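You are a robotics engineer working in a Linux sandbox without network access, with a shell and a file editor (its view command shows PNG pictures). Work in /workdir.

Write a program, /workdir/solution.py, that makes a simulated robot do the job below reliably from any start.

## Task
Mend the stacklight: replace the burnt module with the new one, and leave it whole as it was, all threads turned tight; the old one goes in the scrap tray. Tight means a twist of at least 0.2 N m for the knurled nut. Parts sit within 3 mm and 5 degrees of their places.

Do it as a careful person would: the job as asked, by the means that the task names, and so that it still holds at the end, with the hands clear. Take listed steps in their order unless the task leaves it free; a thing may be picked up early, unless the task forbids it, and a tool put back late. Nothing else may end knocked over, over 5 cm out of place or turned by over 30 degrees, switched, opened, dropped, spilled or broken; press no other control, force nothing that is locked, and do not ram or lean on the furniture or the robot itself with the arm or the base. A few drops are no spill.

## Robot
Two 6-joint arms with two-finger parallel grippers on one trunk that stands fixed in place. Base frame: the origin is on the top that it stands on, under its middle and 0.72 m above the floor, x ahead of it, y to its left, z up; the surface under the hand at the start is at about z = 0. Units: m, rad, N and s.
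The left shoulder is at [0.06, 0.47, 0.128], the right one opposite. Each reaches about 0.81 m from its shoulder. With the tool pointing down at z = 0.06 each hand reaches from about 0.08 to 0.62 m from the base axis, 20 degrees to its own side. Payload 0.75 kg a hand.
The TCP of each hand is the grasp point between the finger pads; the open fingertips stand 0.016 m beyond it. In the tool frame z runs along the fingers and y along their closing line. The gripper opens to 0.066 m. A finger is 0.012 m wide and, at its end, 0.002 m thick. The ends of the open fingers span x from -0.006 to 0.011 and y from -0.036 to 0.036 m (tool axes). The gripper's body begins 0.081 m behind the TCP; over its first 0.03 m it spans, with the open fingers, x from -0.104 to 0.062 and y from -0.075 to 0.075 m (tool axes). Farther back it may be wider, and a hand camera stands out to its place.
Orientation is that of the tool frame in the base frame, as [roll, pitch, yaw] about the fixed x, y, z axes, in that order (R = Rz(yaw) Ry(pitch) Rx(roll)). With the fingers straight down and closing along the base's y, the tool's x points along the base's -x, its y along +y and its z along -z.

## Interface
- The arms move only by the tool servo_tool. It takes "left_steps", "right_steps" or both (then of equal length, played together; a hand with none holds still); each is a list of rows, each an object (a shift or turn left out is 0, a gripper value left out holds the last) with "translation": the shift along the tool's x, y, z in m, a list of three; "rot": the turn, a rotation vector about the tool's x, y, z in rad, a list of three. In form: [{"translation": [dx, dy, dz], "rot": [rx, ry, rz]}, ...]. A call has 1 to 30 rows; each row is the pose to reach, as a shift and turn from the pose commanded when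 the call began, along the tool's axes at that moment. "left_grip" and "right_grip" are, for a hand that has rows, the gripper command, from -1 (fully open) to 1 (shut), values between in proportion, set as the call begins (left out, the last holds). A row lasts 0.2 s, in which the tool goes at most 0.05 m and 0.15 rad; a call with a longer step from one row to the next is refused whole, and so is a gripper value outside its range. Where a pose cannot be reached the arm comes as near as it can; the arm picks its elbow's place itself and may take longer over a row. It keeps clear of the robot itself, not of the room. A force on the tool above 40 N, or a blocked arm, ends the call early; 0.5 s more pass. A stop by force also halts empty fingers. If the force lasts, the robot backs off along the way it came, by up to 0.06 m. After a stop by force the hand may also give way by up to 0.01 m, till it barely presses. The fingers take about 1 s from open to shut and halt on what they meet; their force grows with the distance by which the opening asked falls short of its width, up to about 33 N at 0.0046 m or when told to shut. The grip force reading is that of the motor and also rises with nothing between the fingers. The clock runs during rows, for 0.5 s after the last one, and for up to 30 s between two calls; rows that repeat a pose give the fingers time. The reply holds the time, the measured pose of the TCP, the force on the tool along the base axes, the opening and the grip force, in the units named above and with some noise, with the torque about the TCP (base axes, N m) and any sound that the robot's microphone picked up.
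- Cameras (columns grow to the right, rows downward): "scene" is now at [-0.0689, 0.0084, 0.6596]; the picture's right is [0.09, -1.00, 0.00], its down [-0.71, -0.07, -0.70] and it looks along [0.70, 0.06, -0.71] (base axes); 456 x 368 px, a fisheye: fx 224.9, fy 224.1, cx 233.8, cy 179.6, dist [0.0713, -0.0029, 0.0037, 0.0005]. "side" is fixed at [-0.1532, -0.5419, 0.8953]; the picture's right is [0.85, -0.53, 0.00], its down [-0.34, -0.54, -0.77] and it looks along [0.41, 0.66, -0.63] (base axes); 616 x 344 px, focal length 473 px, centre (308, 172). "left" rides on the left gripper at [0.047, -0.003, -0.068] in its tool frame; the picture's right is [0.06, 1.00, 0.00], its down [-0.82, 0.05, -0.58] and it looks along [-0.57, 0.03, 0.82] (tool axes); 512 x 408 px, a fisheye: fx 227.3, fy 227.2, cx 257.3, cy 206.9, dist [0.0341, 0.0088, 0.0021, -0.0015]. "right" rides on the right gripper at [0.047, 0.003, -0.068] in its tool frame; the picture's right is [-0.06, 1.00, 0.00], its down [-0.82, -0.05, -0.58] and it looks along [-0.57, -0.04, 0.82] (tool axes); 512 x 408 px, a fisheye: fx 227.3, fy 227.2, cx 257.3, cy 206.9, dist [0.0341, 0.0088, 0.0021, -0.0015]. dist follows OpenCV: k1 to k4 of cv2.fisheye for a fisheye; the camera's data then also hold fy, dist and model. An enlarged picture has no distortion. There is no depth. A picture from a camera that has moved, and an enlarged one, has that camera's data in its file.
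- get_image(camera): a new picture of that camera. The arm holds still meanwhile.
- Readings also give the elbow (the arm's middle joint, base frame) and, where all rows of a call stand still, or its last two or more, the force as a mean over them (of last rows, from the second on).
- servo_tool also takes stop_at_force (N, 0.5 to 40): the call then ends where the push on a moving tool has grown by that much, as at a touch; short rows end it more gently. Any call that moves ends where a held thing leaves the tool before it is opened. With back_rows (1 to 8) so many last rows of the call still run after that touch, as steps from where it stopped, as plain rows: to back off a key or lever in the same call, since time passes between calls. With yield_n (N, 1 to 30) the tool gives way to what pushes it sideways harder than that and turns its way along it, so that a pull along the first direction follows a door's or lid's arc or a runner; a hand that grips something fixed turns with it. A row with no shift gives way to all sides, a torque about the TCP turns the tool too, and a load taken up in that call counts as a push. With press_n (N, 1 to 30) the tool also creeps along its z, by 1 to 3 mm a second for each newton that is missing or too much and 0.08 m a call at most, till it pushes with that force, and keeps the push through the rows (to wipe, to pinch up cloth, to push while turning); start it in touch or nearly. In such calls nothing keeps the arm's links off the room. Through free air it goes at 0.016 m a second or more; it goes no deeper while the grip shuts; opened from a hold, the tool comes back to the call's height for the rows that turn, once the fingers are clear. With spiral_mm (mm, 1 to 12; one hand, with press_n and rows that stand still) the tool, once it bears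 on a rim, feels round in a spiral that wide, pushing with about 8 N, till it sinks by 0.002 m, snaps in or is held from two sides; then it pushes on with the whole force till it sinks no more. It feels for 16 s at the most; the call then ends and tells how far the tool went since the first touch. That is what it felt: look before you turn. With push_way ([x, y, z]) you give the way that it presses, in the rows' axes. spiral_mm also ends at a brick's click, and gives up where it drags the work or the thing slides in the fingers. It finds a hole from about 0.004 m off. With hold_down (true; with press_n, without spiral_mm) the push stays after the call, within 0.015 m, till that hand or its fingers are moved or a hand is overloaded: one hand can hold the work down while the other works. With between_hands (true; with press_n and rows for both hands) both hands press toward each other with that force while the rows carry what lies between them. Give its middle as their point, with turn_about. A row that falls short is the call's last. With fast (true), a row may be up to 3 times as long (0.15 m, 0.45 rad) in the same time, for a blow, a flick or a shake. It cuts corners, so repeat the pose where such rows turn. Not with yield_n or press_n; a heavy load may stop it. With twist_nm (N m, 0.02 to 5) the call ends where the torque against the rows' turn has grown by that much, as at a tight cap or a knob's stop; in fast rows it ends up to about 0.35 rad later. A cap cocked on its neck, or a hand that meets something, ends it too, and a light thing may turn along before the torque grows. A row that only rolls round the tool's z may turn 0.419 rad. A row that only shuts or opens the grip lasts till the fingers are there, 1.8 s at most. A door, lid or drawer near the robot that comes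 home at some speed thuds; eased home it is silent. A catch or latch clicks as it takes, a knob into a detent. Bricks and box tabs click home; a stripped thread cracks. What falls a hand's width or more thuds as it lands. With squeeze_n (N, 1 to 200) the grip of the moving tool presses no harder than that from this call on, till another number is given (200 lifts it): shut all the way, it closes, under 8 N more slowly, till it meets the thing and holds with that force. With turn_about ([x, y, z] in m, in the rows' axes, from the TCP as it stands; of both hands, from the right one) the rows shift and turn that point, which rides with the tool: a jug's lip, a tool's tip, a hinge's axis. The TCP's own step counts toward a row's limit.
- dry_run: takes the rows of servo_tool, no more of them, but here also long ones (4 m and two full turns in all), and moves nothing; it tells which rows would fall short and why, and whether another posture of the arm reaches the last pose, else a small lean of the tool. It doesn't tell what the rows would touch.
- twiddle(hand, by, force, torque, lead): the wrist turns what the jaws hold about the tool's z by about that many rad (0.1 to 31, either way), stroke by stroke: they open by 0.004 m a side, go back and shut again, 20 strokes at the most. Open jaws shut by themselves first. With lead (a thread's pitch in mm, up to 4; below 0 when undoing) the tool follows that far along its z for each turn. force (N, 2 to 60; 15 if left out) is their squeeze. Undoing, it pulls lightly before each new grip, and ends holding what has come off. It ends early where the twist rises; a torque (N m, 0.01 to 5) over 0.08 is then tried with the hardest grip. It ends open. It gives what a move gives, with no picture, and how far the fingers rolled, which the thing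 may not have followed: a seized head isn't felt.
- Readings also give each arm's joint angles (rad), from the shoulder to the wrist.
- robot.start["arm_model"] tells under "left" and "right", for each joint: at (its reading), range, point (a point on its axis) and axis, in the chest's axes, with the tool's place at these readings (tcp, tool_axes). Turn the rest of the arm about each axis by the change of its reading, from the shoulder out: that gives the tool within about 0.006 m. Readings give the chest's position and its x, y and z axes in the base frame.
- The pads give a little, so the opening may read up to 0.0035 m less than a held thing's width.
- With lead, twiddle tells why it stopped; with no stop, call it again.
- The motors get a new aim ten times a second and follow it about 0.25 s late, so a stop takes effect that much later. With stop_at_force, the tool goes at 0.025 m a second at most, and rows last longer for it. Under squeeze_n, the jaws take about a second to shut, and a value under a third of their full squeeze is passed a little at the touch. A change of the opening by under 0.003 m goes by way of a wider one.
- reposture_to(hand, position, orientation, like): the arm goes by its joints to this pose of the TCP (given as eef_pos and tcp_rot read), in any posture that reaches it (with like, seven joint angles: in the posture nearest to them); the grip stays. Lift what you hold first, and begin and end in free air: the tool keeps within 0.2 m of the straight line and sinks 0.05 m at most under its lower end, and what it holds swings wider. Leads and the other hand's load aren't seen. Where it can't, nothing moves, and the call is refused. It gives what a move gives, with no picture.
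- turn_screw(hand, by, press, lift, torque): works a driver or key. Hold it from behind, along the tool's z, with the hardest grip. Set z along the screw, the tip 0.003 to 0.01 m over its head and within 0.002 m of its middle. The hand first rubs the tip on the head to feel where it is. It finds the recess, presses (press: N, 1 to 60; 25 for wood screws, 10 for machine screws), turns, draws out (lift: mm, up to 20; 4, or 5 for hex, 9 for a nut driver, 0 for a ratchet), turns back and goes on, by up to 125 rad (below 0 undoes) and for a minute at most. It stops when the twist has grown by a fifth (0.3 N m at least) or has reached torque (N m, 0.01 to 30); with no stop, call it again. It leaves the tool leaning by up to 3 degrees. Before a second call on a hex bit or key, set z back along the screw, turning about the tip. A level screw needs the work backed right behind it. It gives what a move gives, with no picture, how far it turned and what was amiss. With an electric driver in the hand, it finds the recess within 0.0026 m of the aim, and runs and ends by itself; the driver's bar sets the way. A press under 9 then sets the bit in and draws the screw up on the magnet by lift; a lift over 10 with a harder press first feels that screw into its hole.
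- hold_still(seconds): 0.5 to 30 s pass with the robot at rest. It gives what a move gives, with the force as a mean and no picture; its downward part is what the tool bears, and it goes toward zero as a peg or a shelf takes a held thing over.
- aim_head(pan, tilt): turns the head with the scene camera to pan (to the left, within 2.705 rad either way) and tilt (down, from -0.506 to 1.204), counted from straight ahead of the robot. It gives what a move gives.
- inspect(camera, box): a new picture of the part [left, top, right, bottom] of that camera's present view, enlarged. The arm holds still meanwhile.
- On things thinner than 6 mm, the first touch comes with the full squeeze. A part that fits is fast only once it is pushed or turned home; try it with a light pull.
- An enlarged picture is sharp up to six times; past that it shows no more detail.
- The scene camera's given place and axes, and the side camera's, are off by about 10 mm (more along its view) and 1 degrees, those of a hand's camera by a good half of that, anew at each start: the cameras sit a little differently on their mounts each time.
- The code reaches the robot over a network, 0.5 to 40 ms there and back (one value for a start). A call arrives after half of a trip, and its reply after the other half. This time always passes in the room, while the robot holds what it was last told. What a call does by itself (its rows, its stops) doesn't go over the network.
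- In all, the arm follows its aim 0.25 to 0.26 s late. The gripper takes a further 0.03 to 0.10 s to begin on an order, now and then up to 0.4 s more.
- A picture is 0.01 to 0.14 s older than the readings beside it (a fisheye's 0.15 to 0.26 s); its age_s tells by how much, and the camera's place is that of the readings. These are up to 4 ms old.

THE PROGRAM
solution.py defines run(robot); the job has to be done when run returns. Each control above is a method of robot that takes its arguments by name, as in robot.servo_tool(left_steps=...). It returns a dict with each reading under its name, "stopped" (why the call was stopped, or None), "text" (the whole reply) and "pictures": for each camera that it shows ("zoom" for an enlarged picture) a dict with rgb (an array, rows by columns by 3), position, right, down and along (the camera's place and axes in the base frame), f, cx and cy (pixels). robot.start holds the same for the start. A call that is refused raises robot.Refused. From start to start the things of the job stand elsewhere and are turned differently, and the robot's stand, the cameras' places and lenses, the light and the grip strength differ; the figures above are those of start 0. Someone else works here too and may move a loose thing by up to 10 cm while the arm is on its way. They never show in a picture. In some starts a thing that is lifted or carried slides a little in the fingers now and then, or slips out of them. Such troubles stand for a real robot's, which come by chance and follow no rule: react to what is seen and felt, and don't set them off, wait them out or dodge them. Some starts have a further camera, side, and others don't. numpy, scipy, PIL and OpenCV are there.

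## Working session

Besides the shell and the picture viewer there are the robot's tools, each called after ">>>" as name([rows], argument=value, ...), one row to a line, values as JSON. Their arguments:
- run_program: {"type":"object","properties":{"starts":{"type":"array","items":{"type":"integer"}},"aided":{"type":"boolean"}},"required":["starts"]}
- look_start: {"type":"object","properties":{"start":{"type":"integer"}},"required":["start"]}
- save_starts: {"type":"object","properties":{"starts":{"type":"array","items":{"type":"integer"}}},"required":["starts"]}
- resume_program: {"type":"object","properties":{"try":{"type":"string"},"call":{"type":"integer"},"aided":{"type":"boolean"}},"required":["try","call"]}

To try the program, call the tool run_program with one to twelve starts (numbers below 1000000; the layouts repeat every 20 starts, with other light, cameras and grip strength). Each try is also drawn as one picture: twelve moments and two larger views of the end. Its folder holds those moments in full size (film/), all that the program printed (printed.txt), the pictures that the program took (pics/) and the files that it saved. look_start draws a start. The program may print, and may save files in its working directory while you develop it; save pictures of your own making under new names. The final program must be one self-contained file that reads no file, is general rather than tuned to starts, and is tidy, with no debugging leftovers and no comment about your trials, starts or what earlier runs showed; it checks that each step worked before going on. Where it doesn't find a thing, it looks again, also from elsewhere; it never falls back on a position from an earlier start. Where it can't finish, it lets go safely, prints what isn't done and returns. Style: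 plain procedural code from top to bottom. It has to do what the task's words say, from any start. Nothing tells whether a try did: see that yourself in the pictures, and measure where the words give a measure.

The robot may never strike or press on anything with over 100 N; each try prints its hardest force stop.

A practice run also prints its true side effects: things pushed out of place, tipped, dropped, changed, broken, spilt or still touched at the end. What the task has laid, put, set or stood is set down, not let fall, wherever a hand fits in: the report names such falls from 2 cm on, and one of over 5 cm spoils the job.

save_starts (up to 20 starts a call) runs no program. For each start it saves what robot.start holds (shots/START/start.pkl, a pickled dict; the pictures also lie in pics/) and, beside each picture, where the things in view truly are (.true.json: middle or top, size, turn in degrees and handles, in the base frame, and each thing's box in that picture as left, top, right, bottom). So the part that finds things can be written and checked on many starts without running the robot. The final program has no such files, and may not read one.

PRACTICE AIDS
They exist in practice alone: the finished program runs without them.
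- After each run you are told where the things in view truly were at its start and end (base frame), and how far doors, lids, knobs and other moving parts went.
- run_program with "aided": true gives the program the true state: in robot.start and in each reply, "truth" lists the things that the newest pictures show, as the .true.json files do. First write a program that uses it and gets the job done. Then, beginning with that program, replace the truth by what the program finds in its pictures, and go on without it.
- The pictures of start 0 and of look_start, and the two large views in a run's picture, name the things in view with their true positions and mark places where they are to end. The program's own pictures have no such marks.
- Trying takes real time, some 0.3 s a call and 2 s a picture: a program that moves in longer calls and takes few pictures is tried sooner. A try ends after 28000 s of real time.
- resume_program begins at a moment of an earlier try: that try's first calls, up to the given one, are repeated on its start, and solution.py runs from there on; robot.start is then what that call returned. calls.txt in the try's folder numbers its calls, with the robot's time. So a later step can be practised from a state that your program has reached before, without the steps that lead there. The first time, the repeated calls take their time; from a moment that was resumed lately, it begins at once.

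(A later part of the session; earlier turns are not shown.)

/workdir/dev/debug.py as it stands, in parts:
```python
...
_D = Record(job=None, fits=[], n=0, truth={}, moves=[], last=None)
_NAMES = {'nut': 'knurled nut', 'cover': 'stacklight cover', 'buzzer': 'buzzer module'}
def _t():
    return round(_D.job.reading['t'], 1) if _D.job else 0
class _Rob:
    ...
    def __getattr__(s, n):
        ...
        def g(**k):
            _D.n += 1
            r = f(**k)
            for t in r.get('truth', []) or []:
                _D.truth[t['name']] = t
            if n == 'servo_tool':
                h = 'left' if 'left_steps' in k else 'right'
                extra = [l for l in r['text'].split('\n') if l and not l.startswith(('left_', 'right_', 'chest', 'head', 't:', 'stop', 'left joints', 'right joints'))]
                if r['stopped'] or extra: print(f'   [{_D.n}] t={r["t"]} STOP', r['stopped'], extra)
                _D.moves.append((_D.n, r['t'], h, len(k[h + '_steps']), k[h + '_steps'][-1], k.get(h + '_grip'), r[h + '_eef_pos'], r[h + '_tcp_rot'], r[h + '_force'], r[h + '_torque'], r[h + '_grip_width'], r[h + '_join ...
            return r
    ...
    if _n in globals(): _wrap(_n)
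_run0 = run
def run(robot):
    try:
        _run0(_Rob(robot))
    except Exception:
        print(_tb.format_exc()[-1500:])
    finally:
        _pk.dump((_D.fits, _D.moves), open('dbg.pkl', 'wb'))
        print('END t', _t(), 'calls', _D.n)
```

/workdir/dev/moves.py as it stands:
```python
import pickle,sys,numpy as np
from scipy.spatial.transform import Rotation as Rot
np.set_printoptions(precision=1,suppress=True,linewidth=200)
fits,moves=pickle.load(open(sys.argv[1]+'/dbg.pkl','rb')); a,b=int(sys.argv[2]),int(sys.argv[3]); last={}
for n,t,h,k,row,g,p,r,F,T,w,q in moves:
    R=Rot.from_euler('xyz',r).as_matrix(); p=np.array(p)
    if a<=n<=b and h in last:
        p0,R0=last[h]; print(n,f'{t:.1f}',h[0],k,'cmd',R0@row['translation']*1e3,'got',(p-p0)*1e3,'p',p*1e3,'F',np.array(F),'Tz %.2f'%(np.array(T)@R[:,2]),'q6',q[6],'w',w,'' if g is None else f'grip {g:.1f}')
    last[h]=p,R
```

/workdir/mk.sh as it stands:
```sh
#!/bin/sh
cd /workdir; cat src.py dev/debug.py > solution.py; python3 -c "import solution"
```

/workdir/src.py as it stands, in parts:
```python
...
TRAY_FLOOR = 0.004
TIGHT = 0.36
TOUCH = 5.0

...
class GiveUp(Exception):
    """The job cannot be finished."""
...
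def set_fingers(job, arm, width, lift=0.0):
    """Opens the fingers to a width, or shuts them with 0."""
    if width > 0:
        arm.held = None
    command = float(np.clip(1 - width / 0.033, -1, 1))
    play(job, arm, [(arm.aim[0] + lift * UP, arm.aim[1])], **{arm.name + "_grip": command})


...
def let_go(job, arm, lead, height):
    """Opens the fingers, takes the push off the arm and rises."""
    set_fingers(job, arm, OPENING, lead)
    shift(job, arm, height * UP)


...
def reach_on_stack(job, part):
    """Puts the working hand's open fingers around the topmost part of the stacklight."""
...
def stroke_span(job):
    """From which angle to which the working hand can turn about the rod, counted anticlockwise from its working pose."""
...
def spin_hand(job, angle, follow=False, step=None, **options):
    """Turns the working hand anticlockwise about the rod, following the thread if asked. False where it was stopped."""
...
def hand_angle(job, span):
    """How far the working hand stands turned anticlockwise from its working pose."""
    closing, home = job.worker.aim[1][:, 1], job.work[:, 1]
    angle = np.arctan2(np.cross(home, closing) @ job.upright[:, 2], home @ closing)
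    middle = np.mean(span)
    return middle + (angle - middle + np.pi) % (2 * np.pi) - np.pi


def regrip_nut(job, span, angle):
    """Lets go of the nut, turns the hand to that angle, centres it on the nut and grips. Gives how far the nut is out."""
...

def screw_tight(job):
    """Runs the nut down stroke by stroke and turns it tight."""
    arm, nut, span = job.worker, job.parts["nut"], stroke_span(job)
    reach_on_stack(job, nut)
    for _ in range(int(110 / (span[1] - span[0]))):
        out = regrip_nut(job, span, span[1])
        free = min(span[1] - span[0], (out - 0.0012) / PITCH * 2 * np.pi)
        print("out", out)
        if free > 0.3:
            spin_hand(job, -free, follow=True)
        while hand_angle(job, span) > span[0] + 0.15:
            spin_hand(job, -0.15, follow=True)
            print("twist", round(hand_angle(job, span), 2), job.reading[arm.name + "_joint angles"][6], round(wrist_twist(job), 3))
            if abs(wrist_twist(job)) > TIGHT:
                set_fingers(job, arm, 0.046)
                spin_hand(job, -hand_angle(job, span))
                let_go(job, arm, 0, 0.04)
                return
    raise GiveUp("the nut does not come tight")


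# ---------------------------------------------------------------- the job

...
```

View /workdir/dev/m.png

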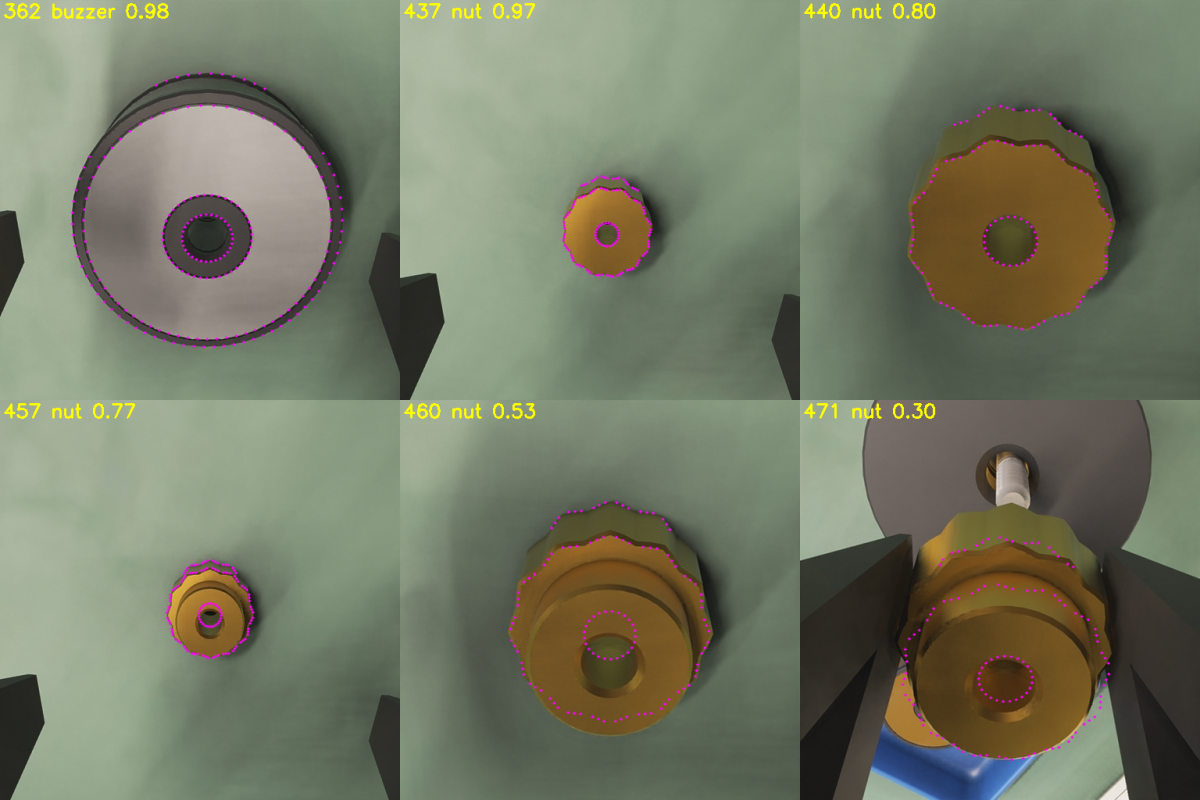

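>>> run_program(starts=[3,5], aided=true)

```text
start 3: the program ran to its end; ended at 509 s after 447 calls; force stops 0; side effects: none; picture: runs/019_start3/film.png
truly, at the start (base frame, m): green module middle [0.266, 0.14, 0.086], turned -90.0 degrees; new module middle [0.118, 0.053, 0.016], turned 31.0 degrees; red module middle [0.266, 0.14, 0.15], turned -90.0 degrees; buzzer module middle [0.266, 0.14, 0.177], turned -90.0 degrees; stacklight cover middle [0.266, 0.14, 0.193], turned -90.0 degrees; knurled nut middle [0.266, 0.14, 0.21], turned -90.0 degrees; burnt module middle [0.266, 0.14, 0.118], turned -90.0 degrees; scrap tray top [0.274, -0.011, 0.004], turned 11.0 degrees; thumb nut middle [0.216, -0.43, 0.011], turned -90.0 degrees; flanged bush middle [0.241, -0.348, 0.018], turned -90.0 degrees; flanged bush middle [0.241, -0.292, 0.018], turned -90.0 degrees; ring gear middle [0.386, -0.27, 0.012], turned -90.0 degrees; gear set leaflet middle [0.615, -0.49, 0.133], turned -90.0 degrees; stacklight leaflet middle [0.473, 0.12, 0.133], turned -86.0 degrees; flanged bush middle [0.241, -0.236, 0.018], turned -90.0 degrees; flanged bush middle [0.241, -0.18, 0.018], turned -90.0 degrees
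truly, at the end (base frame, m): green module middle [0.267, 0.14, 0.086], turned -90.0 degrees; new module middle [0.266, 0.141, 0.118], turned -38.0 degrees; red module middle [0.266, 0.14, 0.15], turned -116.0 degrees; buzzer module middle [0.266, 0.141, 0.177], turned -101.0 degrees; stacklight cover middle [0.266, 0.141, 0.194], turned -89.0 degrees; knurled nut middle [0.09, 0.316, 0.013], turned 61.0 degrees; burnt module middle [0.277, -0.015, 0.02], turned -94.0 degrees; scrap tray top [0.274, -0.011, 0.004], turned 11.0 degrees; scrap tray middle [0.274, -0.011, 0.018], turned 11.0 degrees; flanged bush middle [0.241, -0.18, 0.018], turned -90.0 degrees; stacklight leaflet middle [0.473, 0.12, 0.133], turned -86.0 degrees; flanged bush middle [0.241, -0.236, 0.018], turned -90.0 degrees; ring gear middle [0.386, -0.27, 0.012], turned -90.0 degrees; flanged bush middle [0.241, -0.292, 0.018], turned -90.0 degrees; socket middle [0.016, 0.08, 0.014], turned -96.0 degrees; thumb nut middle [0.216, -0.43, 0.011], turned -90.0 degrees
.9 -3.3 69.7] true [0.266, 0.141, 0.177] yaw -101.0 tilt 0 err [ 4.9  9.8 -2.1]
[362] t=402.4 pick_up cover
   [366] look cover q=0.99 d=[ 4.2 -1.3 -1.8] tilt=[-1.6 -3.6] hand=[-0.7 -1.3 68.5] true [0.101, 0.179, 0.006] yaw -109.0 tilt 0 err [10.2 11.7 -2.3]
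   [369] look cover q=0.98 d=[-1.2 -2.  -0. ] tilt=[-1.  -3.4] hand=[ 1.5 -3.7 24.1] true [0.101, 0.179, 0.006] yaw -109.0 tilt 0 err [ 8.9  9.7 -2.3]
   [370-374] lower f0=4.9 lead=0.0 off=[-0.4  0.2 -0. ] F=[-0.7, -2.5, 4.5]
[376] t=418.2 thread_on cover
   [379] look cover q=0.80 d=[ 1.8 -1.4  0.3] tilt=[-1.1 -2.1] hand=[ 0.5 -0.   8.5] true [0.265, 0.14, 0.241] yaw -90.0 tilt 1 err [ 5.4  5.9 -2. ]
   [381-391] lower f0=4.2 lead=0.0 off=[-0.1 -0.5 -0.8] F=[4.2, -8.3, 4.9]
   [393-399] lower f0=4.4 lead=3.9 off=[-0.6 -0.9  7.4] F=[5.8, -10.6, 10.0]
   [403] look cover q=0.89 d=[-0.3  1.2  0.3] tilt=[ 0.8 -3.6] hand=[-3.4 -2.2 58.1] true [0.266, 0.141, 0.194] yaw -89.0 tilt 0 err [ 4.7  9.3 -1.9]
[403] t=441.6 pick_up nut
   [407] look nut q=0.89 d=[-1.1 -2.4 -2.9] tilt=[-0.2 -3.2] hand=[-2.1 -6.5 71.9] true [0.159, 0.272, 0.011] yaw 144.0 tilt 0 err [ 6.9 10.6 -2.9]
   [410] look nut q=0.70 d=[-1.3 -1.   3. ] tilt=[-0.1 -3.5] hand=[ 1.  -4.2 20.3] true [0.159, 0.272, 0.011] yaw 144.0 tilt 0 err [5.6 9.6 0.1]
   [411-416] lower f0=5.2 lead=0.0 off=[ 0.1  0.1 -0.9] F=[1.7, -1.3, 5.4]
[418] t=457.8 thread_on nut
   [419] t=459.0 STOP stopped in row 3 (left hand): the held thing left the tool; the commanded pose is now the measured one []
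Setback: the nut left the fingers.
[419] t=459.0 regain_footing nut
   [423] look nut q=0.14 d=[0.4 5.4 5.7] tilt=[-0.6 -2.8] hand=[ 2.9  6.8 25.6] true [0.09, 0.316, 0.013] yaw 61.0 tilt 90 err [ 181.2 -162.6  201. ]
[423] t=464.4 pick_up nut
   [427] look nut q=0.36 d=[-30.1  -9.8 -16.5] tilt=[  8.  -11.5] hand=[ -0.9 -33.9  76.7] true [0.09, 0.316, 0.013] yaw 61.0 tilt 90 err [ 193.9 -331.8  -18.5]
   [436] look nut q=0.29 d=[26.4 30.6  5.9] tilt=[12.   8.2] hand=[13.  35.8 60.7] true [0.09, 0.316, 0.013] yaw 61.0 tilt 90 err [ 232.4 -264.4    3.9]
   [442] look nut q=0.48 d=[17.8  5.7  6.7] tilt=[-1.7 -2.2] hand=[-20.2  15.3  56.2] true [0.09, 0.316, 0.013] yaw 61.0 tilt 90 err [13.8 13.7  4.7]
   [447] look nut q=0.36 d=[-30.1  -3.5 -15.5] tilt=[  2.6 -14.5] hand=[  3.9 -31.9  74. ] true [0.09, 0.316, 0.013] yaw 61.0 tilt 90 err [ 193.9 -331.5  -17.5]
Stopped: the nut is nowhere to be found standing within reach. Not done: [('nut', 'stack')]
END t 509.1 calls 447

start 5: the program ran to its end; ended at 737 s after 656 calls; force stops 0; side effects: none; picture: runs/019_start5/film.png
truly, at the start (base frame, m): green module middle [0.266, 0.24, 0.086], turned -90.0 degrees; new module middle [0.17, 0.055, 0.016], turned 20.0 degrees; red module middle [0.266, 0.24, 0.15], turned -90.0 degrees; buzzer module middle [0.266, 0.24, 0.177], turned -90.0 degrees; stacklight cover middle [0.266, 0.24, 0.193], turned -90.0 degrees; knurled nut middle [0.266, 0.24, 0.21], turned -90.0 degrees; burnt module middle [0.266, 0.24, 0.118], turned -90.0 degrees; scrap tray top [0.317, 0.122, 0.004], turned 180.0 degrees; thumb nut middle [0.216, -0.33, 0.011], turned -90.0 degrees; flanged bush middle [0.241, -0.248, 0.018], turned -90.0 degrees; stacklight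 leaflet middle [0.546, 0.359, 0.133], turned -96.0 degrees; gear set leaflet middle [0.615, -0.39, 0.133], turned -90.0 degrees; scrap tray middle [0.317, 0.122, 0.018], turned 180.0 degrees; flanged bush middle [0.241, -0.192, 0.018], turned -90.0 degrees; ring gear middle [0.386, -0.17, 0.012], turned -90.0 degrees
truly, at the end (base frame, m): green module middle [0.266, 0.24, 0.086], turned -90.0 degrees; new module middle [0.266, 0.239, 0.118], turned 37.0 degrees; red module middle [0.265, 0.24, 0.15], turned -106.0 degrees; buzzer module middle [0.265, 0.239, 0.177], turned -89.0 degrees; stacklight cover middle [0.265, 0.24, 0.193], turned -91.0 degrees; knurled nut middle [0.266, 0.24, 0.21], turned -158.0 degrees; burnt module middle [0.316, 0.119, 0.02], turned -83.0 degrees; scrap tray top [0.317, 0.122, 0.004], turned 180.0 degrees; thumb nut middle [0.216, -0.33, 0.011], turned -90.0 degrees; stacklight leaflet middle [0.546, 0.359, 0.133], turned -96.0 degrees; flanged bush middle [0.241, -0.248, 0.018], turned -90.0 degrees; gear set leaflet middle [0.615, -0.39, 0.133], turned -90.0 degrees; flanged bush middle [0.241, -0.192, 0.018], turned -90.0 degrees; ring gear middle [0.386, -0.17, 0.012], turned -90.0 degrees
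t -1.2 -1.408 0.081
twist -1.35 -1.557 -0.004
twist -1.5 -1.707 0.028
twist -1.65 -1.855 0.056
twist -1.8 -2.005 0.047
twist -1.95 -2.159 0.045
twist -2.1 -2.311 0.036
twist -2.25 -2.454 0.054
twist -2.4 -2.604 0.057
   [563] look nut q=0.78 d=[ 0.2  0.9 -1.7] tilt=[3.4 0.9] hand=[-0.7 -0.2  4.3] true [0.266, 0.24, 0.211] yaw 86.0 tilt 0 err [-2.1  3.2 -1.3]
out -0.0013316704144736165
twist 2.85 2.642 0.019
twist 2.7 2.494 0.074
twist 2.55 2.344 0.052
twist 2.4 2.196 0.04
twist 2.25 2.039 0.023
twist 2.1 1.894 0.053
twist 1.95 1.745 0.043
twist 1.8 1.588 0.047
twist 1.65 1.443 0.052
twist 1.5 1.299 0.035
twist 1.35 1.143 0.052
twist 1.2 0.998 0.012
twist 1.05 0.846 0.032
twist 0.9 0.695 0.071
twist 0.75 0.543 0.021
twist 0.6 0.398 0.041
twist 0.45 0.244 0.029
twist 0.3 0.096 0.054
twist 0.15 -0.054 0.074
twist 0.0 -0.201 0.018
twist -0.15 -0.354 0.03
twist -0.3 -0.503 0.02
twist -0.45 -0.651 0.061
twist -0.6 -0.799 0.041
twist -0.75 -0.956 0.014
twist -0.9 -1.105 0.031
twist -1.05 -1.264 0.015
twist -1.2 -1.408 0.034
twist -1.35 -1.557 0.048
twist -1.5 -1.705 0.06
twist -1.65 -1.855 0.057
twist -1.8 -2.009 0.067
twist -1.95 -2.159 0.039
twist -2.1 -2.304 0.015
twist -2.25 -2.452 0.031
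twist -2.4 -2.601 0.057
   [605] look nut q=0.76 d=[ 0.  -0.1 -1.2] tilt=[3.3 0.8] hand=[-0.9 -0.2  4.1] true [0.266, 0.24, 0.211] yaw 143.0 tilt 0 err [-2.1  3.1 -2.5]
out -0.002537283747021866
twist 2.85 2.648 0.064
twist 2.7 2.498 0.065
twist 2.55 2.349 0.058
twist 2.4 2.197 0.057
twist 2.25 2.047 0.065
twist 2.1 1.894 0.051
twist 1.95 1.744 0.059
twist 1.8 1.592 0.029
twist 1.65 1.447 0.059
twist 1.5 1.286 0.023
twist 1.35 1.15 0.038
twist 1.2 1.002 0.092
twist 1.05 0.846 0.037
twist 0.9 0.696 0.04
twist 0.75 0.552 0.023
twist 0.6 0.4 0.032
twist 0.45 0.248 0.035
twist 0.3 0.099 0.05
twist 0.15 -0.051 0.019
twist 0.0 -0.204 0.041
twist -0.15 -0.346 0.048
twist -0.3 -0.497 0.052
twist -0.45 -0.654 0.024
twist -0.6 -0.803 0.02
twist -0.75 -0.953 0.061
twist -0.9 -1.105 0.039
twist -1.05 -1.251 0.071
twist -1.2 -1.403 0.081
twist -1.35 -1.55 0.131
twist -1.5 -1.695 0.101
twist -1.65 -1.848 0.111
twist -1.8 -1.993 0.152
twist -1.95 -2.138 0.19
twist -2.1 -2.299 0.119
twist -2.25 -2.424 0.248
twist -2.4 -2.571 0.342
   [647] look nut q=0.71 d=[ 0.8 -1.7  1.5] tilt=[3.3 1. ] hand=[ 1.4 -0.6  1.1] true [0.266, 0.24, 0.21] yaw -151.0 tilt 0 err [-1.3  1.4  0.1]
out -0.0009808274814675794
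twist 2.85 2.681 0.307
twist 2.7 2.546 0.443
The stacklight is mended.
END t 736.6 calls 656
```

```bash
cd /workdir && python3 dev/moves.py runs/019_start3 415 421 | cut -c1-170; grep -v twist runs/019_start5/printed.txt | cut -c1-180 | tail -42; grep -c Setback runs/019_start*/printed.txt; ls runs/019_start3 runs/019_start3/film
```

```text
415 454.2 l 1 cmd [-0.1  0.4 -3.2] got [ 1.6  0.7 -2. ] p [166.2 281.8  25.4] F [ 0.7 -2.2  5. ] Tz -0.01 q6 0.068 w 0.0659 
416 454.9 l 1 cmd [-1.4 -0.2 -1.2] got [-1.6 -0.1 -2.1] p [164.6 281.7  23.3] F [ 1.7 -1.3  5.4] Tz -0.00 q6 0.075 w 0.0659 
417 456.2 l 1 cmd [0. 0. 0.] got [-0.4  0.1 -0.3] p [164.2 281.8  23. ] F [-0.2  0.6  5.8] Tz -0.02 q6 0.075 w 0.025 grip 1.0
418 457.8 l 5 cmd [-0.4  0.4 60. ] got [-4.3  4.6 54. ] p [159.9 286.4  77. ] F [ 0.1  0.1 -7.1] Tz 0.01 q6 0.075 w 0.0259 
419 459.0 l 12 cmd [ 109.6 -140.6  178.5] got [ 4.1 -7.3 13.4] p [164.  279.1  90.4] F [ 1.7 -0.7  5.2] Tz 0.03 q6 0.066 w 0.0 
420 460.5 l 1 cmd [0. 0. 0.] got [ 0.   0.2 -1. ] p [164.  279.3  89.4] F [ 1.9 -2.6  3.1] Tz 0.03 q6 0.066 w 0.0656 grip -1.0
421 463.3 l 11 cmd [ 106.9 -133.3  163.2] got [ 101.7 -133.5  160.4] p [265.7 145.8 249.8] F [-5.2  9.3 -6.2] Tz 0.02 q6 -0.024 w 0.0656 
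[402] t=477.3 pick_up cover
   [406] look cover q=0.79 d=[ 0.9 -2.5  3.2] tilt=[ 3.9 -1.5] hand=[ 3.7 -0.5 65.8] true [0.28, 0.393, 0.006] yaw -52.0 tilt 0 err [-4.1 -2.5  2.7]
   [409] look cover q=0.92 d=[ 2.5  1.4 -3.3] tilt=[2.6 1. ] hand=[ 0.3  2.3 29.5] true [0.28, 0.393, 0.006] yaw -52.0 tilt 0 err [-1.6 -1.  -0.5]
   [410-415] lower f0=3.9 lead=0.0 off=[-0.5  0.  -0.2] F=[1.1, 1.3, 4.4]
[417] t=493.8 thread_on cover
   [420] look cover q=0.84 d=[ 1.1 -1.  -0.2] tilt=[ 0.7 -0.1] hand=[ 0.8 -0.1  9. ] true [0.266, 0.242, 0.247] yaw -89.0 tilt 2 err [-2.2  0.9 -1.4]
   [422-431] lower f0=5.2 lead=0.0 off=[-0.3 -0.4 -0.5] F=[4.7, -5.3, 4.9]
   [433-440] lower f0=4.5 lead=2.8 off=[ 0.7 -0.2  7.6] F=[3.4, -4.0, 12.6]
   [444] look cover q=0.93 d=[-0.8 -1.7 -1.8] tilt=[ 3.  -0.3] hand=[-0.8 -1.  59.4] true [0.265, 0.24, 0.194] yaw -91.0 tilt 0 err [-3.7  1.2 -1.2]
[444] t=517.3 pick_up nut
   [448] look nut q=1.00 d=[-3.4  3.9 -4. ] tilt=[ 1.9 -0.8] hand=[-6.1 -7.9 73. ] true [0.114, 0.249, 0.011] yaw 113.0 tilt 0 err [-4.4  6.9 -4. ]
   [451] look nut q=0.75 d=[5.1 1.1 2.6] tilt=[ 2.3 -0.1] hand=[ 3.2 -0.  22.6] true [0.114, 0.249, 0.011] yaw 113.0 tilt 0 err [ 0.7  7.9 -1.5]
   [452-456] lower f0=5.0 lead=0.0 off=[ 0.4  0.4 -0.3] F=[1.1, -0.9, 4.6]
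[458] t=537.5 thread_on nut
   [461] look nut q=0.62 d=[0.  1.2 1.9] tilt=[ 1.  -0.3] hand=[ 2.  -0.1  0.4] true [0.266, 0.242, 0.253] yaw -138.0 tilt 2 err [-1.6  1.8  0. ]
   [463-471] lower f0=5.2 lead=0.0 off=[-0.3 -0.1 -0.7] F=[3.8, -5.1, 3.4]
   [472-475] lower f0=3.4 lead=1.9 off=[ 1.2 -0.2 12.4] F=[7.1, -5.6, 9.6]
   [479] look nut q=0.70 d=[ 0.3 -1.3  3.8] tilt=[1.  2.2] hand=[-2.9  0.2 31.9] true [0.266, 0.24, 0.216] yaw -138.0 tilt 0 err [-3.1  1.5 -1.1]
[479] t=559.6 screw_tight
[479] t=559.6 stroke_span
   -> [-2.500000000000001, 3.0000000000000013]
   [482] look nut q=0.76 d=[ 0.1 -0.2  5.6] tilt=[ 2.6 -0.3] hand=[ 3.6 -1.3 27.9] true [0.266, 0.24, 0.216] yaw -138.0 tilt 0 err [-3.3  2.6  0.7]
   [485] look nut q=0.74 d=[ 0.1  0.1 -0.2] tilt=[ 2.6 -0.3] hand=[-0.  -0.1 25.2] true [0.266, 0.24, 0.216] yaw -138.0 tilt 0 err [-3.2  2.7  0.5]
   [486-492] lower f0=0.5 lead=0.0 off=[ 0.5  0.4 -0.2] F=[5.4, -5.5, 3.9]
   [496] look nut q=0.62 d=[ 1.  -0.1 -1.6] tilt=[ 1.5 -0.2] hand=[-0.3 -1.2  3.2] true [0.266, 0.24, 0.216] yaw -138.0 tilt 0 err [-2.2  2.6 -1.1]
out 0.0037866964377043116
   [503] look nut q=0.59 d=[-0.1  0.3 -1.3] tilt=[ 1.5 -0.3] hand=[-0.6 -0.4  3. ] true [0.266, 0.24, 0.215] yaw -97.0 tilt 0 err [-2.3  2.9 -1.4]
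out 0.0024717659027706246
   [509] look nut q=0.66 d=[ 0.4 -0.4 -0.2] tilt=[1.9 1.2] hand=[ 0.2 -0.2  2.5] true [0.266, 0.24, 0.214] yaw -51.0 tilt 0 err [-1.9  2.5 -0.7]
out 0.002251584320860164
   [515] look nut q=0.73 d=[ 0.3 -0.9 -0.1] tilt=[3.7 0.6] hand=[ 0.8 -1.1  1.8] true [0.266, 0.24, 0.213] yaw -9.0 tilt 0 err [-1.6  1.6  0.2]
out 0.002114073042689334
   [522] look nut q=0.63 d=[-0.7  0.7 -1.8] tilt=[ 1.7 -0.3] hand=[-0.3 -0.4  3.1] true [0.266, 0.24, 0.212] yaw 37.0 tilt 0 err [-2.3  2.3 -0.6]
out 0.00032748889451270476
   [563] look nut q=0.78 d=[ 0.2  0.9 -1.7] tilt=[3.4 0.9] hand=[-0.7 -0.2  4.3] true [0.266, 0.24, 0.211] yaw 86.0 tilt 0 err [-2.1  3.2 -1.3]
out -0.0013316704144736165
   [605] look nut q=0.76 d=[ 0.  -0.1 -1.2] tilt=[3.3 0.8] hand=[-0.9 -0.2  4.1] true [0.266, 0.24, 0.211] yaw 143.0 tilt 0 err [-2.1  3.1 -2.5]
out -0.002537283747021866
   [647] look nut q=0.71 d=[ 0.8 -1.7  1.5] tilt=[3.3 1. ] hand=[ 1.4 -0.6  1.1] true [0.266, 0.24, 0.21] yaw -151.0 tilt 0 err [-1.3  1.4  0.1]
out -0.0009808274814675794
The stacklight is mended.
END t 736.6 calls 656
runs/019_start3/printed.txt:1
runs/019_start5/printed.txt:0
runs/019_start3:
calls.txt
dbg.pkl
film
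film.png
pics
printed.txt
solution.py

runs/019_start3/film:
00_0s.png
01_22s.png
02_51s.png
03_74s.png
04_99s.png
05_125s.png
06_165s.png
07_206s.png
08_261s.png
09_324s.png
10_424s.png
11_509s.png
```

```bash
cd /workdir && cat > solution.py <<'E'
def run(robot):
    s = robot.start
    print(s['text'])
    r = robot.inspect(camera='left', box=[150, 60, 360, 270])
    for i in range(3):
        r = robot.hold_still(seconds=0.5)
        print(r['t'], r['left_grip_width'], r['left_grasp_force'], r['stopped'], [t for t in r.get('truth', []) if 'knurled' in t['name']])
        r = robot.get_image(camera='left')
        print([t for t in r.get('truth', []) if 'knurled' in t['name']])
E
```

```text
(no output)
```

>>> resume_program(try="019_start3", call=418, aided=true)

```text
start 3: the program ran to its end; ended at 461 s after 7 calls; force stops 0; side effects: none; picture: runs/020_start3/film.png
truly, at the start (base frame, m): green module middle [0.266, 0.14, 0.086], turned -90.0 degrees; new module middle [0.118, 0.053, 0.016], turned 31.0 degrees; red module middle [0.266, 0.14, 0.15], turned -90.0 degrees; buzzer module middle [0.266, 0.14, 0.177], turned -90.0 degrees; stacklight cover middle [0.266, 0.14, 0.193], turned -90.0 degrees; knurled nut middle [0.266, 0.14, 0.21], turned -90.0 degrees; burnt module middle [0.266, 0.14, 0.118], turned -90.0 degrees; scrap tray top [0.274, -0.011, 0.004], turned 11.0 degrees; thumb nut middle [0.216, -0.43, 0.011], turned -90.0 degrees; flanged bush middle [0.241, -0.348, 0.018], turned -90.0 degrees; flanged bush middle [0.241, -0.292, 0.018], turned -90.0 degrees; ring gear middle [0.386, -0.27, 0.012], turned -90.0 degrees; gear set leaflet middle [0.615, -0.49, 0.133], turned -90.0 degrees; stacklight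 leaflet middle [0.473, 0.12, 0.133], turned -86.0 degrees; flanged bush middle [0.241, -0.236, 0.018], turned -90.0 degrees; flanged bush middle [0.241, -0.18, 0.018], turned -90.0 degrees
truly, at the end (base frame, m): green module middle [0.266, 0.14, 0.086], turned -90.0 degrees; new module middle [0.267, 0.14, 0.118], turned -38.0 degrees; red module middle [0.266, 0.14, 0.15], turned -116.0 degrees; buzzer module middle [0.266, 0.141, 0.177], turned -99.0 degrees; stacklight cover middle [0.266, 0.141, 0.194], turned -90.0 degrees; knurled nut middle [0.093, 0.28, 0.011], turned 50.0 degrees; burnt module middle [0.277, -0.015, 0.02], turned -94.0 degrees; scrap tray top [0.274, -0.011, 0.004], turned 11.0 degrees; socket middle [0.016, 0.08, 0.014], turned -96.0 degrees; scrap tray middle [0.274, -0.011, 0.018], turned 11.0 degrees; thumb nut middle [0.216, -0.43, 0.011], turned -90.0 degrees; flanged bush middle [0.241, -0.348, 0.018], turned -90.0 degrees; stacklight leaflet middle [0.473, 0.12, 0.133], turned -86.0 degrees; flanged bush middle [0.241, -0.292, 0.018], turned -90.0 degrees; ring gear middle [0.386, -0.27, 0.012], turned -90.0 degrees; gear set leaflet middle [0.615, -0.49, 0.133], turned -90.0 degrees
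t: 457.7
left_eef_pos: [0.16, 0.2858, 0.0773]
left_tcp_rot: [3.103, -0.065, 2.093]
left_force: [-0.5, -0.4, -6.2]
left_torque: [-0.18, -0.19, -0.04]
left_grip_width: 0.026
left_grasp_force: 0.0
left_joint angles: [1.107, -0.307, 0.0, 2.423, -0.038, 1.093, 0.075]
left_elbow: [0.0446, 0.5022, 0.432]
right_eef_pos: [0.3003, -0.4698, 0.3299]
right_tcp_rot: [-3.141, 0.006, 3.138]
right_force: [0.7, -0.1, 0.1]
right_torque: [0.01, -0.05, 0.0]
right_grip_width: 0.066
right_grasp_force: 0.1
right_joint angles: [0.0, -0.34, 0.0, 1.574, 0.0, 1.902, 0.002]
right_elbow: [0.0134, -0.4691, 0.4307]
left joints allow a turn about the tool's z of: [3.142, -2.967]
chest position: [0.0001, -0.0, 0.128]
chest axes: [[1.0, 0.0, 0.0], [0.0, 1.0, 0.0], [0.0, 0.0, 1.0]]
head pan, tilt: [0.284, 1.051]
458.9 0.0001 25.6 None [{'name': 'knurled nut', 'centre': [0.093, 0.28, 0.011], 'size': [0.026, 0.026, 0.022], 'yaw': 50.0, 'tilt': 180, 'foot_top_z': [0.0, 0.022]}]
[{'name': 'knurled nut', 'centre': [0.093, 0.28, 0.011], 'size': [0.026, 0.026, 0.022], 'yaw': 50.0, 'tilt': 180, 'foot_top_z': [0.0, 0.022]}]
459.9 0.0001 25.9 None [{'name': 'knurled nut', 'centre': [0.093, 0.28, 0.011], 'size': [0.026, 0.026, 0.022], 'yaw': 50.0, 'tilt': 180, 'foot_top_z': [0.0, 0.022]}]
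[{'name': 'knurled nut', 'centre': [0.093, 0.28, 0.011], 'size': [0.026, 0.026, 0.022], 'yaw': 50.0, 'tilt': 180, 'foot_top_z': [0.0, 0.022]}]
461.0 0.0001 25.9 None [{'name': 'knurled nut', 'centre': [0.093, 0.28, 0.011], 'size': [0.026, 0.026, 0.022], 'yaw': 50.0, 'tilt': 180, 'foot_top_z': [0.0, 0.022]}]
[{'name': 'knurled nut', 'centre': [0.093, 0.28, 0.011], 'size': [0.026, 0.026, 0.022], 'yaw': 50.0, 'tilt': 180, 'foot_top_z': [0.0, 0.022]}]
```

```bash
cd /workdir; ls runs | tail -2; ls runs/020*/pics | tail
```

```text
019_start5
020_start3
464_zoom.json
464_zoom.png
466_left.json
466_left.png
468_left.json
468_left.png
470_left.json
470_left.png
```

```bash
cd /workdir && python3 - <<'E'
s=open('src.py').read()
def rep(a,b,n=1):
    global s
    assert s.count(a)==n,(a,s.count(a))
    s=s.replace(a,b)
def between(a,b,new):
    global s
    i=s.index(a); j=s.index(b,i); s=s[:i]+new+s[j:]
between('def screw_tight(','# ---------------------------------------------------------------- the job','''def tightening_stroke(job, span, friction):
    """Turns the gripped nut clockwise to the end of the span, in small steps once it resists. True when it is tight."""
    angle = FINE_TURN
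    while hand_angle(job, span) > span[0] + FINE_TURN:
        stop = dict(twist_nm=0.1) if angle > FINE_TURN else {}
        whole = spin_hand(job, -angle, follow=True, step=0.15, **stop)
        twist = wrist_twist(job) - friction
        if twist > TIGHT:
            return True
        angle = min(2.0, hand_angle(job, span) - span[0]) if whole and twist < 0.07 else FINE_TURN
    return False


def screw_tight(job):
    """Runs the nut down stroke by stroke and turns it tight."""
    arm, nut, span = job.worker, job.parts["nut"], stroke_span(job)
    reach_on_stack(job, nut)
    idle = []
    for _ in range(4):
        spin_hand(job, -FINE_TURN)
        idle.append(wrist_twist(job))
    for _ in range(int(110 / (span[1] - span[0]))):
        regrip_nut(job, span, span[1])
        if tightening_stroke(job, span, np.median(idle)):
            set_fingers(job, arm, 0.046)
            spin_hand(job, -hand_angle(job, span))
            let_go(job, arm, 0, 0.04)
            return
    raise GiveUp("the nut does not come tight")


''')
rep('TIGHT = 0.36\n','TIGHT = 0.32\nFINE_TURN = 0.08\n')
open('src.py','w').write(s)
s=open('dev/debug.py').read()
rep("r[h + '_grip_width'], r[h + '_joint angles']))","r[h + '_grip_width'], r[h + '_joint angles'], r[h + '_grasp_force']))")
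rep("_run0 = run\n","""_tw0 = wrist_twist
def wrist_twist(job):
    r = _tw0(job); print(f'tw[{job.reading[job.worker.name + "_joint angles"][6]:.2f}:{r:.2f}]', end=' '); return r
_run0 = run
""")
open('dev/debug.py','w').write(s)
s=open('dev/moves.py').read()
rep("for n,t,h,k,row,g,p,r,F,T,w,q in moves","for n,t,h,k,row,g,p,r,F,T,w,q,*gf in moves")
rep("'w',w,","'w',w,*gf,")
open('dev/moves.py','w').write(s)
s=open('dev/debug.py').read()
rep("        print('END t', _t(), 'calls', _D.n)","        print('END t', _t(), 'calls', _D.n)\n        print((' ' * 100 + '\\n') * 0, end='')")
open('dev/debug.py','w').write(s.replace("\n        print((' ' * 100 + '\\n') * 0, end='')",""))
E
python3 - <<'E'
# send the verbose log to a file, keep only the outline on stdout
s=open('/workdir/dev/debug.py').read()
s=s.replace("_NAMES = {","""import builtins as _bi
_LOG = open('log.txt', 'w')
def print(*a, **k):
    _bi.print(*a, **k, file=_LOG, flush=True)
    t = ' '.join(map(str, a))
    if not t.startswith((' ', '[', 'tw[')): _bi.print(f'<{_D.n}>', t)
_NAMES = {""",1)
open('/workdir/dev/debug.py','w').write(s)
E
cd /workdir; ./mk.sh
```

```text
(no output)
```

>>> run_program(starts=[1,2,9,13,15,7], aided=true)

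```text
start 1: the program ran to its end; ended at 258 s after 218 calls; force stops 0; side effects: tw burnt is still touched; picture: runs/021_start1/film.png
truly, at the start (base frame, m): green module middle [0.266, 0.24, 0.086], turned -90.0 degrees; new module middle [0.301, 0.299, 0.016], turned -46.0 degrees; red module middle [0.266, 0.24, 0.15], turned -90.0 degrees; buzzer module middle [0.266, 0.24, 0.177], turned -90.0 degrees; stacklight cover middle [0.266, 0.24, 0.193], turned -90.0 degrees; knurled nut middle [0.266, 0.24, 0.21], turned -90.0 degrees; burnt module middle [0.266, 0.24, 0.118], turned -90.0 degrees; scrap tray top [0.341, 0.085, 0.004], turned -90.0 degrees; thumb nut middle [0.216, -0.33, 0.011], turned -90.0 degrees; flanged bush middle [0.241, -0.248, 0.018], turned -90.0 degrees; gear set leaflet middle [0.615, -0.39, 0.133], turned -90.0 degrees; stacklight leaflet middle [0.58, 0.278, 0.133], turned -88.0 degrees; flanged bush middle [0.241, -0.192, 0.018], turned -90.0 degrees; ring gear middle [0.386, -0.17, 0.012], turned -90.0 degrees; scrap tray middle [0.341, 0.085, 0.018], turned -90.0 degrees
truly, at the end (base frame, m): green module middle [0.265, 0.24, 0.086], turned -90.0 degrees; new module middle [0.301, 0.299, 0.016], turned -46.0 degrees; red module middle [0.327, 0.399, 0.016], turned -46.0 degrees; buzzer module middle [0.141, 0.148, 0.011], turned -79.0 degrees; stacklight cover middle [0.241, 0.401, 0.006], turned -53.0 degrees; knurled nut middle [0.121, 0.249, 0.011], turned 136.0 degrees; burnt module middle [0.265, 0.24, 0.247], turned -89.0 degrees; scrap tray top [0.341, 0.085, 0.004], turned -90.0 degrees; scrap tray middle [0.341, 0.085, 0.018], turned -90.0 degrees; thumb nut middle [0.216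, -0.33, 0.011], turned -90.0 degrees; stacklight leaflet middle [0.58, 0.278, 0.133], turned -88.0 degrees; socket middle [0.016, 0.18, 0.014], turned -96.0 degrees; flanged bush middle [0.241, -0.248, 0.018], turned -90.0 degrees; gear set leaflet middle [0.615, -0.39, 0.133], turned -90.0 degrees; flanged bush middle [0.241, -0.08, 0.018], turned -90.0 degrees; flanged bush middle [0.241, -0.192, 0.018], turned -90.0 degrees
<218> Stopped: the scrap tray is out of reach. Not done: [('burnt module', 'tray'), ('new module', 'stack'), ('red module', 'stack'), ('buzzer', 'stack'), ('cover', 'stack'), ('nut', 'stack')]
<218> END t 258.1 calls 218

start 2: the program ran to its end; ended at 385 s after 308 calls; force stops 0; side effects: tw yellow is still touched; picture: runs/021_start2/film.png
truly, at the start (base frame, m): green module middle [0.266, 0.14, 0.086], turned -90.0 degrees; new module middle [0.322, 0.098, 0.016], turned 20.0 degrees; red module middle [0.266, 0.14, 0.15], turned -90.0 degrees; buzzer module middle [0.266, 0.14, 0.177], turned -90.0 degrees; stacklight cover middle [0.266, 0.14, 0.193], turned -90.0 degrees; knurled nut middle [0.266, 0.14, 0.21], turned -90.0 degrees; burnt module middle [0.266, 0.14, 0.118], turned -90.0 degrees; scrap tray top [0.192, -0.009, 0.004], turned 148.0 degrees; thumb nut middle [0.216, -0.43, 0.011], turned -90.0 degrees; flanged bush middle [0.241, -0.348, 0.018], turned -90.0 degrees; flanged bush middle [0.241, -0.292, 0.018], turned -90.0 degrees; ring gear middle [0.386, -0.27, 0.012], turned -90.0 degrees; gear set leaflet middle [0.615, -0.49, 0.133], turned -90.0 degrees; flanged bush middle [0.241, -0.236, 0.018], turned -90.0 degrees; flanged bush middle [0.241, -0.18, 0.018], turned -90.0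 degrees; stacklight leaflet middle [0.568, 0.115, 0.133], turned -77.0 degrees
truly, at the end (base frame, m): green module middle [0.266, 0.14, 0.086], turned -90.0 degrees; new module middle [0.32, 0.095, 0.056], turned 20.0 degrees; red module middle [0.099, 0.268, 0.016], turned -108.0 degrees; buzzer module middle [0.316, 0.281, 0.011], turned 26.0 degrees; stacklight cover middle [0.118, 0.163, 0.006], turned -108.0 degrees; knurled nut middle [0.182, 0.294, 0.011], turned 97.0 degrees; burnt module middle [0.197, -0.003, 0.02], turned -104.0 degrees; scrap tray top [0.192, -0.009, 0.004], turned 148.0 degrees; scrap tray middle [0.192, -0.009, 0.018], turned 148.0 degrees; stacklight leaflet middle [0.568, 0.115, 0.133], turned -77.0 degrees; flanged bush middle [0.241, -0.18, 0.018], turned -90.0 degrees; socket middle [0.016, 0.08, 0.014], turned -96.0 degrees; flanged bush middle [0.241, -0.236, 0.018], turned -90.0 degrees; ring gear middle [0.386, -0.27, 0.012], turned -90.0 degrees; flanged bush middle [0.241, -0.292, 0.018], turned -90.0 degrees; flanged bush middle [0.241, -0.348, 0.018], turned -90.0 degrees
<308> Stopped: there is no free place for the new module. Not done: [('new module', 'stack'), ('red module', 'stack'), ('buzzer', 'stack'), ('cover', 'stack'), ('nut', 'stack')]
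<308> END t 385.2 calls 308

start 9: the program ran to its end; ended at 407 s after 305 calls; force stops 0; side effects: tw cover is still touched; picture: runs/021_start9/film.png
truly, at the start (base frame, m): green module middle [0.316, -0.01, 0.086], turned -90.0 degrees; new module middle [0.394, 0.034, 0.016], turned 146.0 degrees; red module middle [0.316, -0.01, 0.15], turned -90.0 degrees; buzzer module middle [0.316, -0.01, 0.177], turned -90.0 degrees; stacklight cover middle [0.316, -0.01, 0.193], turned -90.0 degrees; knurled nut middle [0.316, -0.01, 0.21], turned -90.0 degrees; burnt module middle [0.316, -0.01, 0.118], turned -90.0 degrees; scrap tray top [0.258, -0.129, 0.004], turned 88.0 degrees; scrap tray middle [0.258, -0.129, 0.018], turned 88.0 degrees; socket middle [0.066, -0.07, 0.014], turned -96.0 degrees; flanged bush middle [0.291, -0.33, 0.018], turned -90.0 degrees; flanged bush middle [0.291, -0.386, 0.018], turned -90.0 degrees; stacklight leaflet middle [0.593, -0.034, 0.133], turned -77.0 degrees
truly, at the end (base frame, m): green module middle [0.316, -0.01, 0.086], turned -90.0 degrees; new module middle [0.394, 0.034, 0.016], turned 146.0 degrees; red module middle [0.315, -0.01, 0.15], turned -90.0 degrees; buzzer module middle [0.315, -0.01, 0.177], turned -91.0 degrees; stacklight cover middle [0.161, 0.068, 0.058], turned 44.0 degrees; knurled nut middle [0.249, 0.113, 0.011], turned -52.0 degrees; burnt module middle [0.316, -0.01, 0.118], turned -90.0 degrees; scrap tray top [0.258, -0.129, 0.004], turned 88.0 degrees; socket middle [0.066, -0.07, 0.014], turned -96.0 degrees; scrap tray middle [0.258, -0.129, 0.018], turned 88.0 degrees; flanged bush middle [0.291, -0.498, 0.018], turned -90.0 degrees; flanged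 bush middle [0.291, -0.442, 0.018], turned -90.0 degrees; flanged bush middle [0.291, -0.386, 0.018], turned -90.0 degrees; thumb nut middle [0.266, -0.58, 0.011], turned -90.0 degrees; flanged bush middle [0.291, -0.33, 0.018], turned -90.0 degrees; ring gear middle [0.436, -0.42, 0.012], turned -90.0 degrees
<269> Setback: the cover does not show properly in the hand.
<275> Setback: the cover does not show properly in the hand.
<281> Setback: the cover does not show properly in the hand.
<287> Setback: the cover does not show properly in the hand.
<293> Setback: the cover does not show properly in the hand.
<299> Setback: the cover does not show properly in the hand.
<305> Setback: the cover does not show properly in the hand.
<305> Stopped: the cover does not show properly in the hand. Not done: [('cover', 'bench'), ('buzzer', 'bench'), ('red module', 'bench'), ('burnt module', 'tray'), ('new module', 'stack'), ('red module', 'stack'), ('buzzer', 'stack'), ('cover', 'stack'), ('nut', 'stack')]
<305> END t 406.8 calls 305

start 13: the program ran to its end; ended at 733 s after 618 calls; force stops 0; side effects: none; picture: runs/021_start13/film.png
truly, at the start (base frame, m): green module middle [0.316, 0.14, 0.086], turned -90.0 degrees; new module middle [0.265, 0.065, 0.016], turned -127.0 degrees; red module middle [0.316, 0.14, 0.15], turned -90.0 degrees; buzzer module middle [0.316, 0.14, 0.177], turned -90.0 degrees; stacklight cover middle [0.316, 0.14, 0.193], turned -90.0 degrees; knurled nut middle [0.316, 0.14, 0.21], turned -90.0 degrees; burnt module middle [0.316, 0.14, 0.118], turned -90.0 degrees; scrap tray top [0.391, -0.015, 0.004], turned -90.0 degrees; thumb nut middle [0.266, -0.43, 0.011], turned -90.0 degrees; flanged bush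 middle [0.291, -0.348, 0.018], turned -90.0 degrees; flanged bush middle [0.291, -0.292, 0.018], turned -90.0 degrees; flanged bush middle [0.291, -0.236, 0.018], turned -90.0 degrees; ring gear middle [0.436, -0.27, 0.012], turned -90.0 degrees; flanged bush middle [0.291, -0.18, 0.018], turned -90.0 degrees; gear set leaflet middle [0.665, -0.49, 0.133], turned -90.0 degrees; stacklight leaflet middle [0.578, 0.109, 0.133], turned -87.0 degrees
truly, at the end (base frame, m): green module middle [0.316, 0.14, 0.086], turned -90.0 degrees; new module middle [0.315, 0.141, 0.118], turned -74.0 degrees; red module middle [0.315, 0.14, 0.15], turned -90.0 degrees; buzzer module middle [0.315, 0.14, 0.177], turned -91.0 degrees; stacklight cover middle [0.316, 0.14, 0.193], turned -89.0 degrees; knurled nut middle [0.316, 0.14, 0.21], turned 162.0 degrees; burnt module middle [0.164, 0.003, 0.016], turned -109.0 degrees; scrap tray top [0.389, -0.018, 0.004], turned -90.0 degrees; thumb nut middle [0.266, -0.43, 0.011], turned -90.0 degrees; flanged bush middle [0.291, -0.348, 0.018], turned -90.0 degrees; flanged bush middle [0.291, -0.292, 0.018], turned -90.0 degrees; flanged bush middle [0.291, -0.236, 0.018], turned -90.0 degrees; ring gear middle [0.436, -0.27, 0.012], turned -90.0 degrees; flanged bush middle [0.291, -0.18, 0.018], turned -90.0 degrees; gear set leaflet middle [0.665, -0.49, 0.133], turned -90.0 degrees
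<618> The stacklight is mended.
<618> END t 733.1 calls 618

start 15: the program ran to its end; ended at 682 s after 601 calls; force stops 0; side effects: none; picture: runs/021_start15/film.png
truly, at the start (base frame, m): green module middle [0.266, 0.19, 0.086], turned -90.0 degrees; new module middle [0.198, 0.198, 0.016], turned -143.0 degrees; red module middle [0.266, 0.19, 0.15], turned -90.0 degrees; buzzer module middle [0.266, 0.19, 0.177], turned -90.0 degrees; stacklight cover middle [0.266, 0.19, 0.193], turned -90.0 degrees; knurled nut middle [0.266, 0.19, 0.21], turned -90.0 degrees; burnt module middle [0.266, 0.19, 0.118], turned -90.0 degrees; scrap tray top [0.325, 0.077, 0.004], turned 4.0 degrees; thumb nut middle [0.216, -0.38, 0.011], turned -90.0 degrees; flanged bush middle [0.241, -0.298, 0.018], turned -90.0 degrees; flanged bush middle [0.241, -0.242, 0.018], turned -90.0 degrees; gear set leaflet middle [0.615, -0.44, 0.133], turned -90.0 degrees; ring gear middle [0.386, -0.22, 0.012], turned -90.0 degrees; stacklight leaflet middle [0.52, 0.129, 0.133], turned -90.0 degrees; flanged bush middle [0.241, -0.186, 0.018], turned -90.0 degrees; scrap tray middle [0.325, 0.077, 0.018], turned 4.0 degrees
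truly, at the end (base frame, m): green module middle [0.266, 0.19, 0.086], turned -90.0 degrees; new module middle [0.266, 0.19, 0.118], turned 178.0 degrees; red module middle [0.266, 0.19, 0.15], turned -88.0 degrees; buzzer module middle [0.265, 0.19, 0.177], turned -88.0 degrees; stacklight cover middle [0.265, 0.189, 0.193], turned -90.0 degrees; knurled nut middle [0.266, 0.19, 0.21], turned 74.0 degrees; burnt module middle [0.322, 0.081, 0.02], turned -86.0 degrees; scrap tray top [0.325, 0.077, 0.004], turned 4.0 degrees; thumb nut middle [0.216, -0.38, 0.011], turned -90.0 degrees; flanged bush middle [0.241, -0.298, 0.018], turned -90.0 degrees; flanged bush middle [0.241, -0.242, 0.018], turned -90.0 degrees; gear set leaflet middle [0.615, -0.44, 0.133], turned -90.0 degrees; ring gear middle [0.386, -0.22, 0.012], turned -90.0 degrees; flanged bush middle [0.241, -0.186, 0.018], turned -90.0 degrees
<308> Setback: the new module does not show in its place.
<601> The stacklight is mended.
<601> END t 682.0 calls 601

start 7: the program ran to its end; ended at 205 s after 135 calls; force stops 0; side effects: tw nut is still touched; picture: runs/021_start7/film.png
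truly, at the start (base frame, m): green module middle [0.266, 0.14, 0.086], turned -90.0 degrees; new module middle [0.17, 0.174, 0.016], turned -106.0 degrees; red module middle [0.266, 0.14, 0.15], turned -90.0 degrees; buzzer module middle [0.266, 0.14, 0.177], turned -90.0 degrees; stacklight cover middle [0.266, 0.14, 0.193], turned -90.0 degrees; knurled nut middle [0.266, 0.14, 0.21], turned -90.0 degrees; burnt module middle [0.266, 0.14, 0.118], turned -90.0 degrees; scrap tray top [0.341, -0.015, 0.004], turned -90.0 degrees; thumb nut middle [0.216, -0.43, 0.011], turned -90.0 degrees; flanged bush middle [0.241, -0.348, 0.018], turned -90.0 degrees; flanged bush middle [0.241, -0.292, 0.018], turned -90.0 degrees; ring gear middle [0.386, -0.27, 0.012], turned -90.0 degrees; gear set leaflet middle [0.615, -0.49, 0.133], turned -90.0 degrees; flanged bush middle [0.241, -0.236, 0.018], turned -90.0 degrees; stacklight leaflet middle [0.548, 0.085, 0.133], turned -87.0 degrees; flanged bush middle [0.241, -0.18, 0.018], turned -90.0 degrees
truly, at the end (base frame, m): green module middle [0.266, 0.14, 0.086], turned -90.0 degrees; new module middle [0.17, 0.174, 0.016], turned -106.0 degrees; red module middle [0.266, 0.14, 0.15], turned -90.0 degrees; buzzer module middle [0.266, 0.14, 0.177], turned -90.0 degrees; stacklight cover middle [0.266, 0.14, 0.194], turned -90.0 degrees; knurled nut middle [0.266, 0.14, 0.216], turned -98.0 degrees; burnt module middle [0.266, 0.14, 0.118], turned -90.0 degrees; scrap tray top [0.341, -0.015, 0.004], turned -90.0 degrees; scrap tray middle [0.341, -0.015, 0.018], turned -90.0 degrees; stacklight leaflet middle [0.548, 0.085, 0.133], turned -87.0 degrees; thumb nut middle [0.216, -0.43, 0.011], turned -90.0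 degrees; socket middle [0.016, 0.08, 0.014], turned -96.0 degrees; flanged bush middle [0.241, -0.348, 0.018], turned -90.0 degrees; flanged bush middle [0.241, -0.292, 0.018], turned -90.0 degrees; flanged bush middle [0.241, -0.18, 0.018], turned -90.0 degrees; ring gear middle [0.386, -0.27, 0.012], turned -90.0 degrees
<135> Stopped: the nut does not come off. Not done: [('nut', 'bench'), ('cover', 'bench'), ('buzzer', 'bench'), ('red module', 'bench'), ('burnt module', 'tray'), ('new module', 'stack'), ('red module', 'stack'), ('buzzer', 'stack'), ('cover', 'stack'), ('nut', 'stack')]
<135> END t 205.2 calls 135
```

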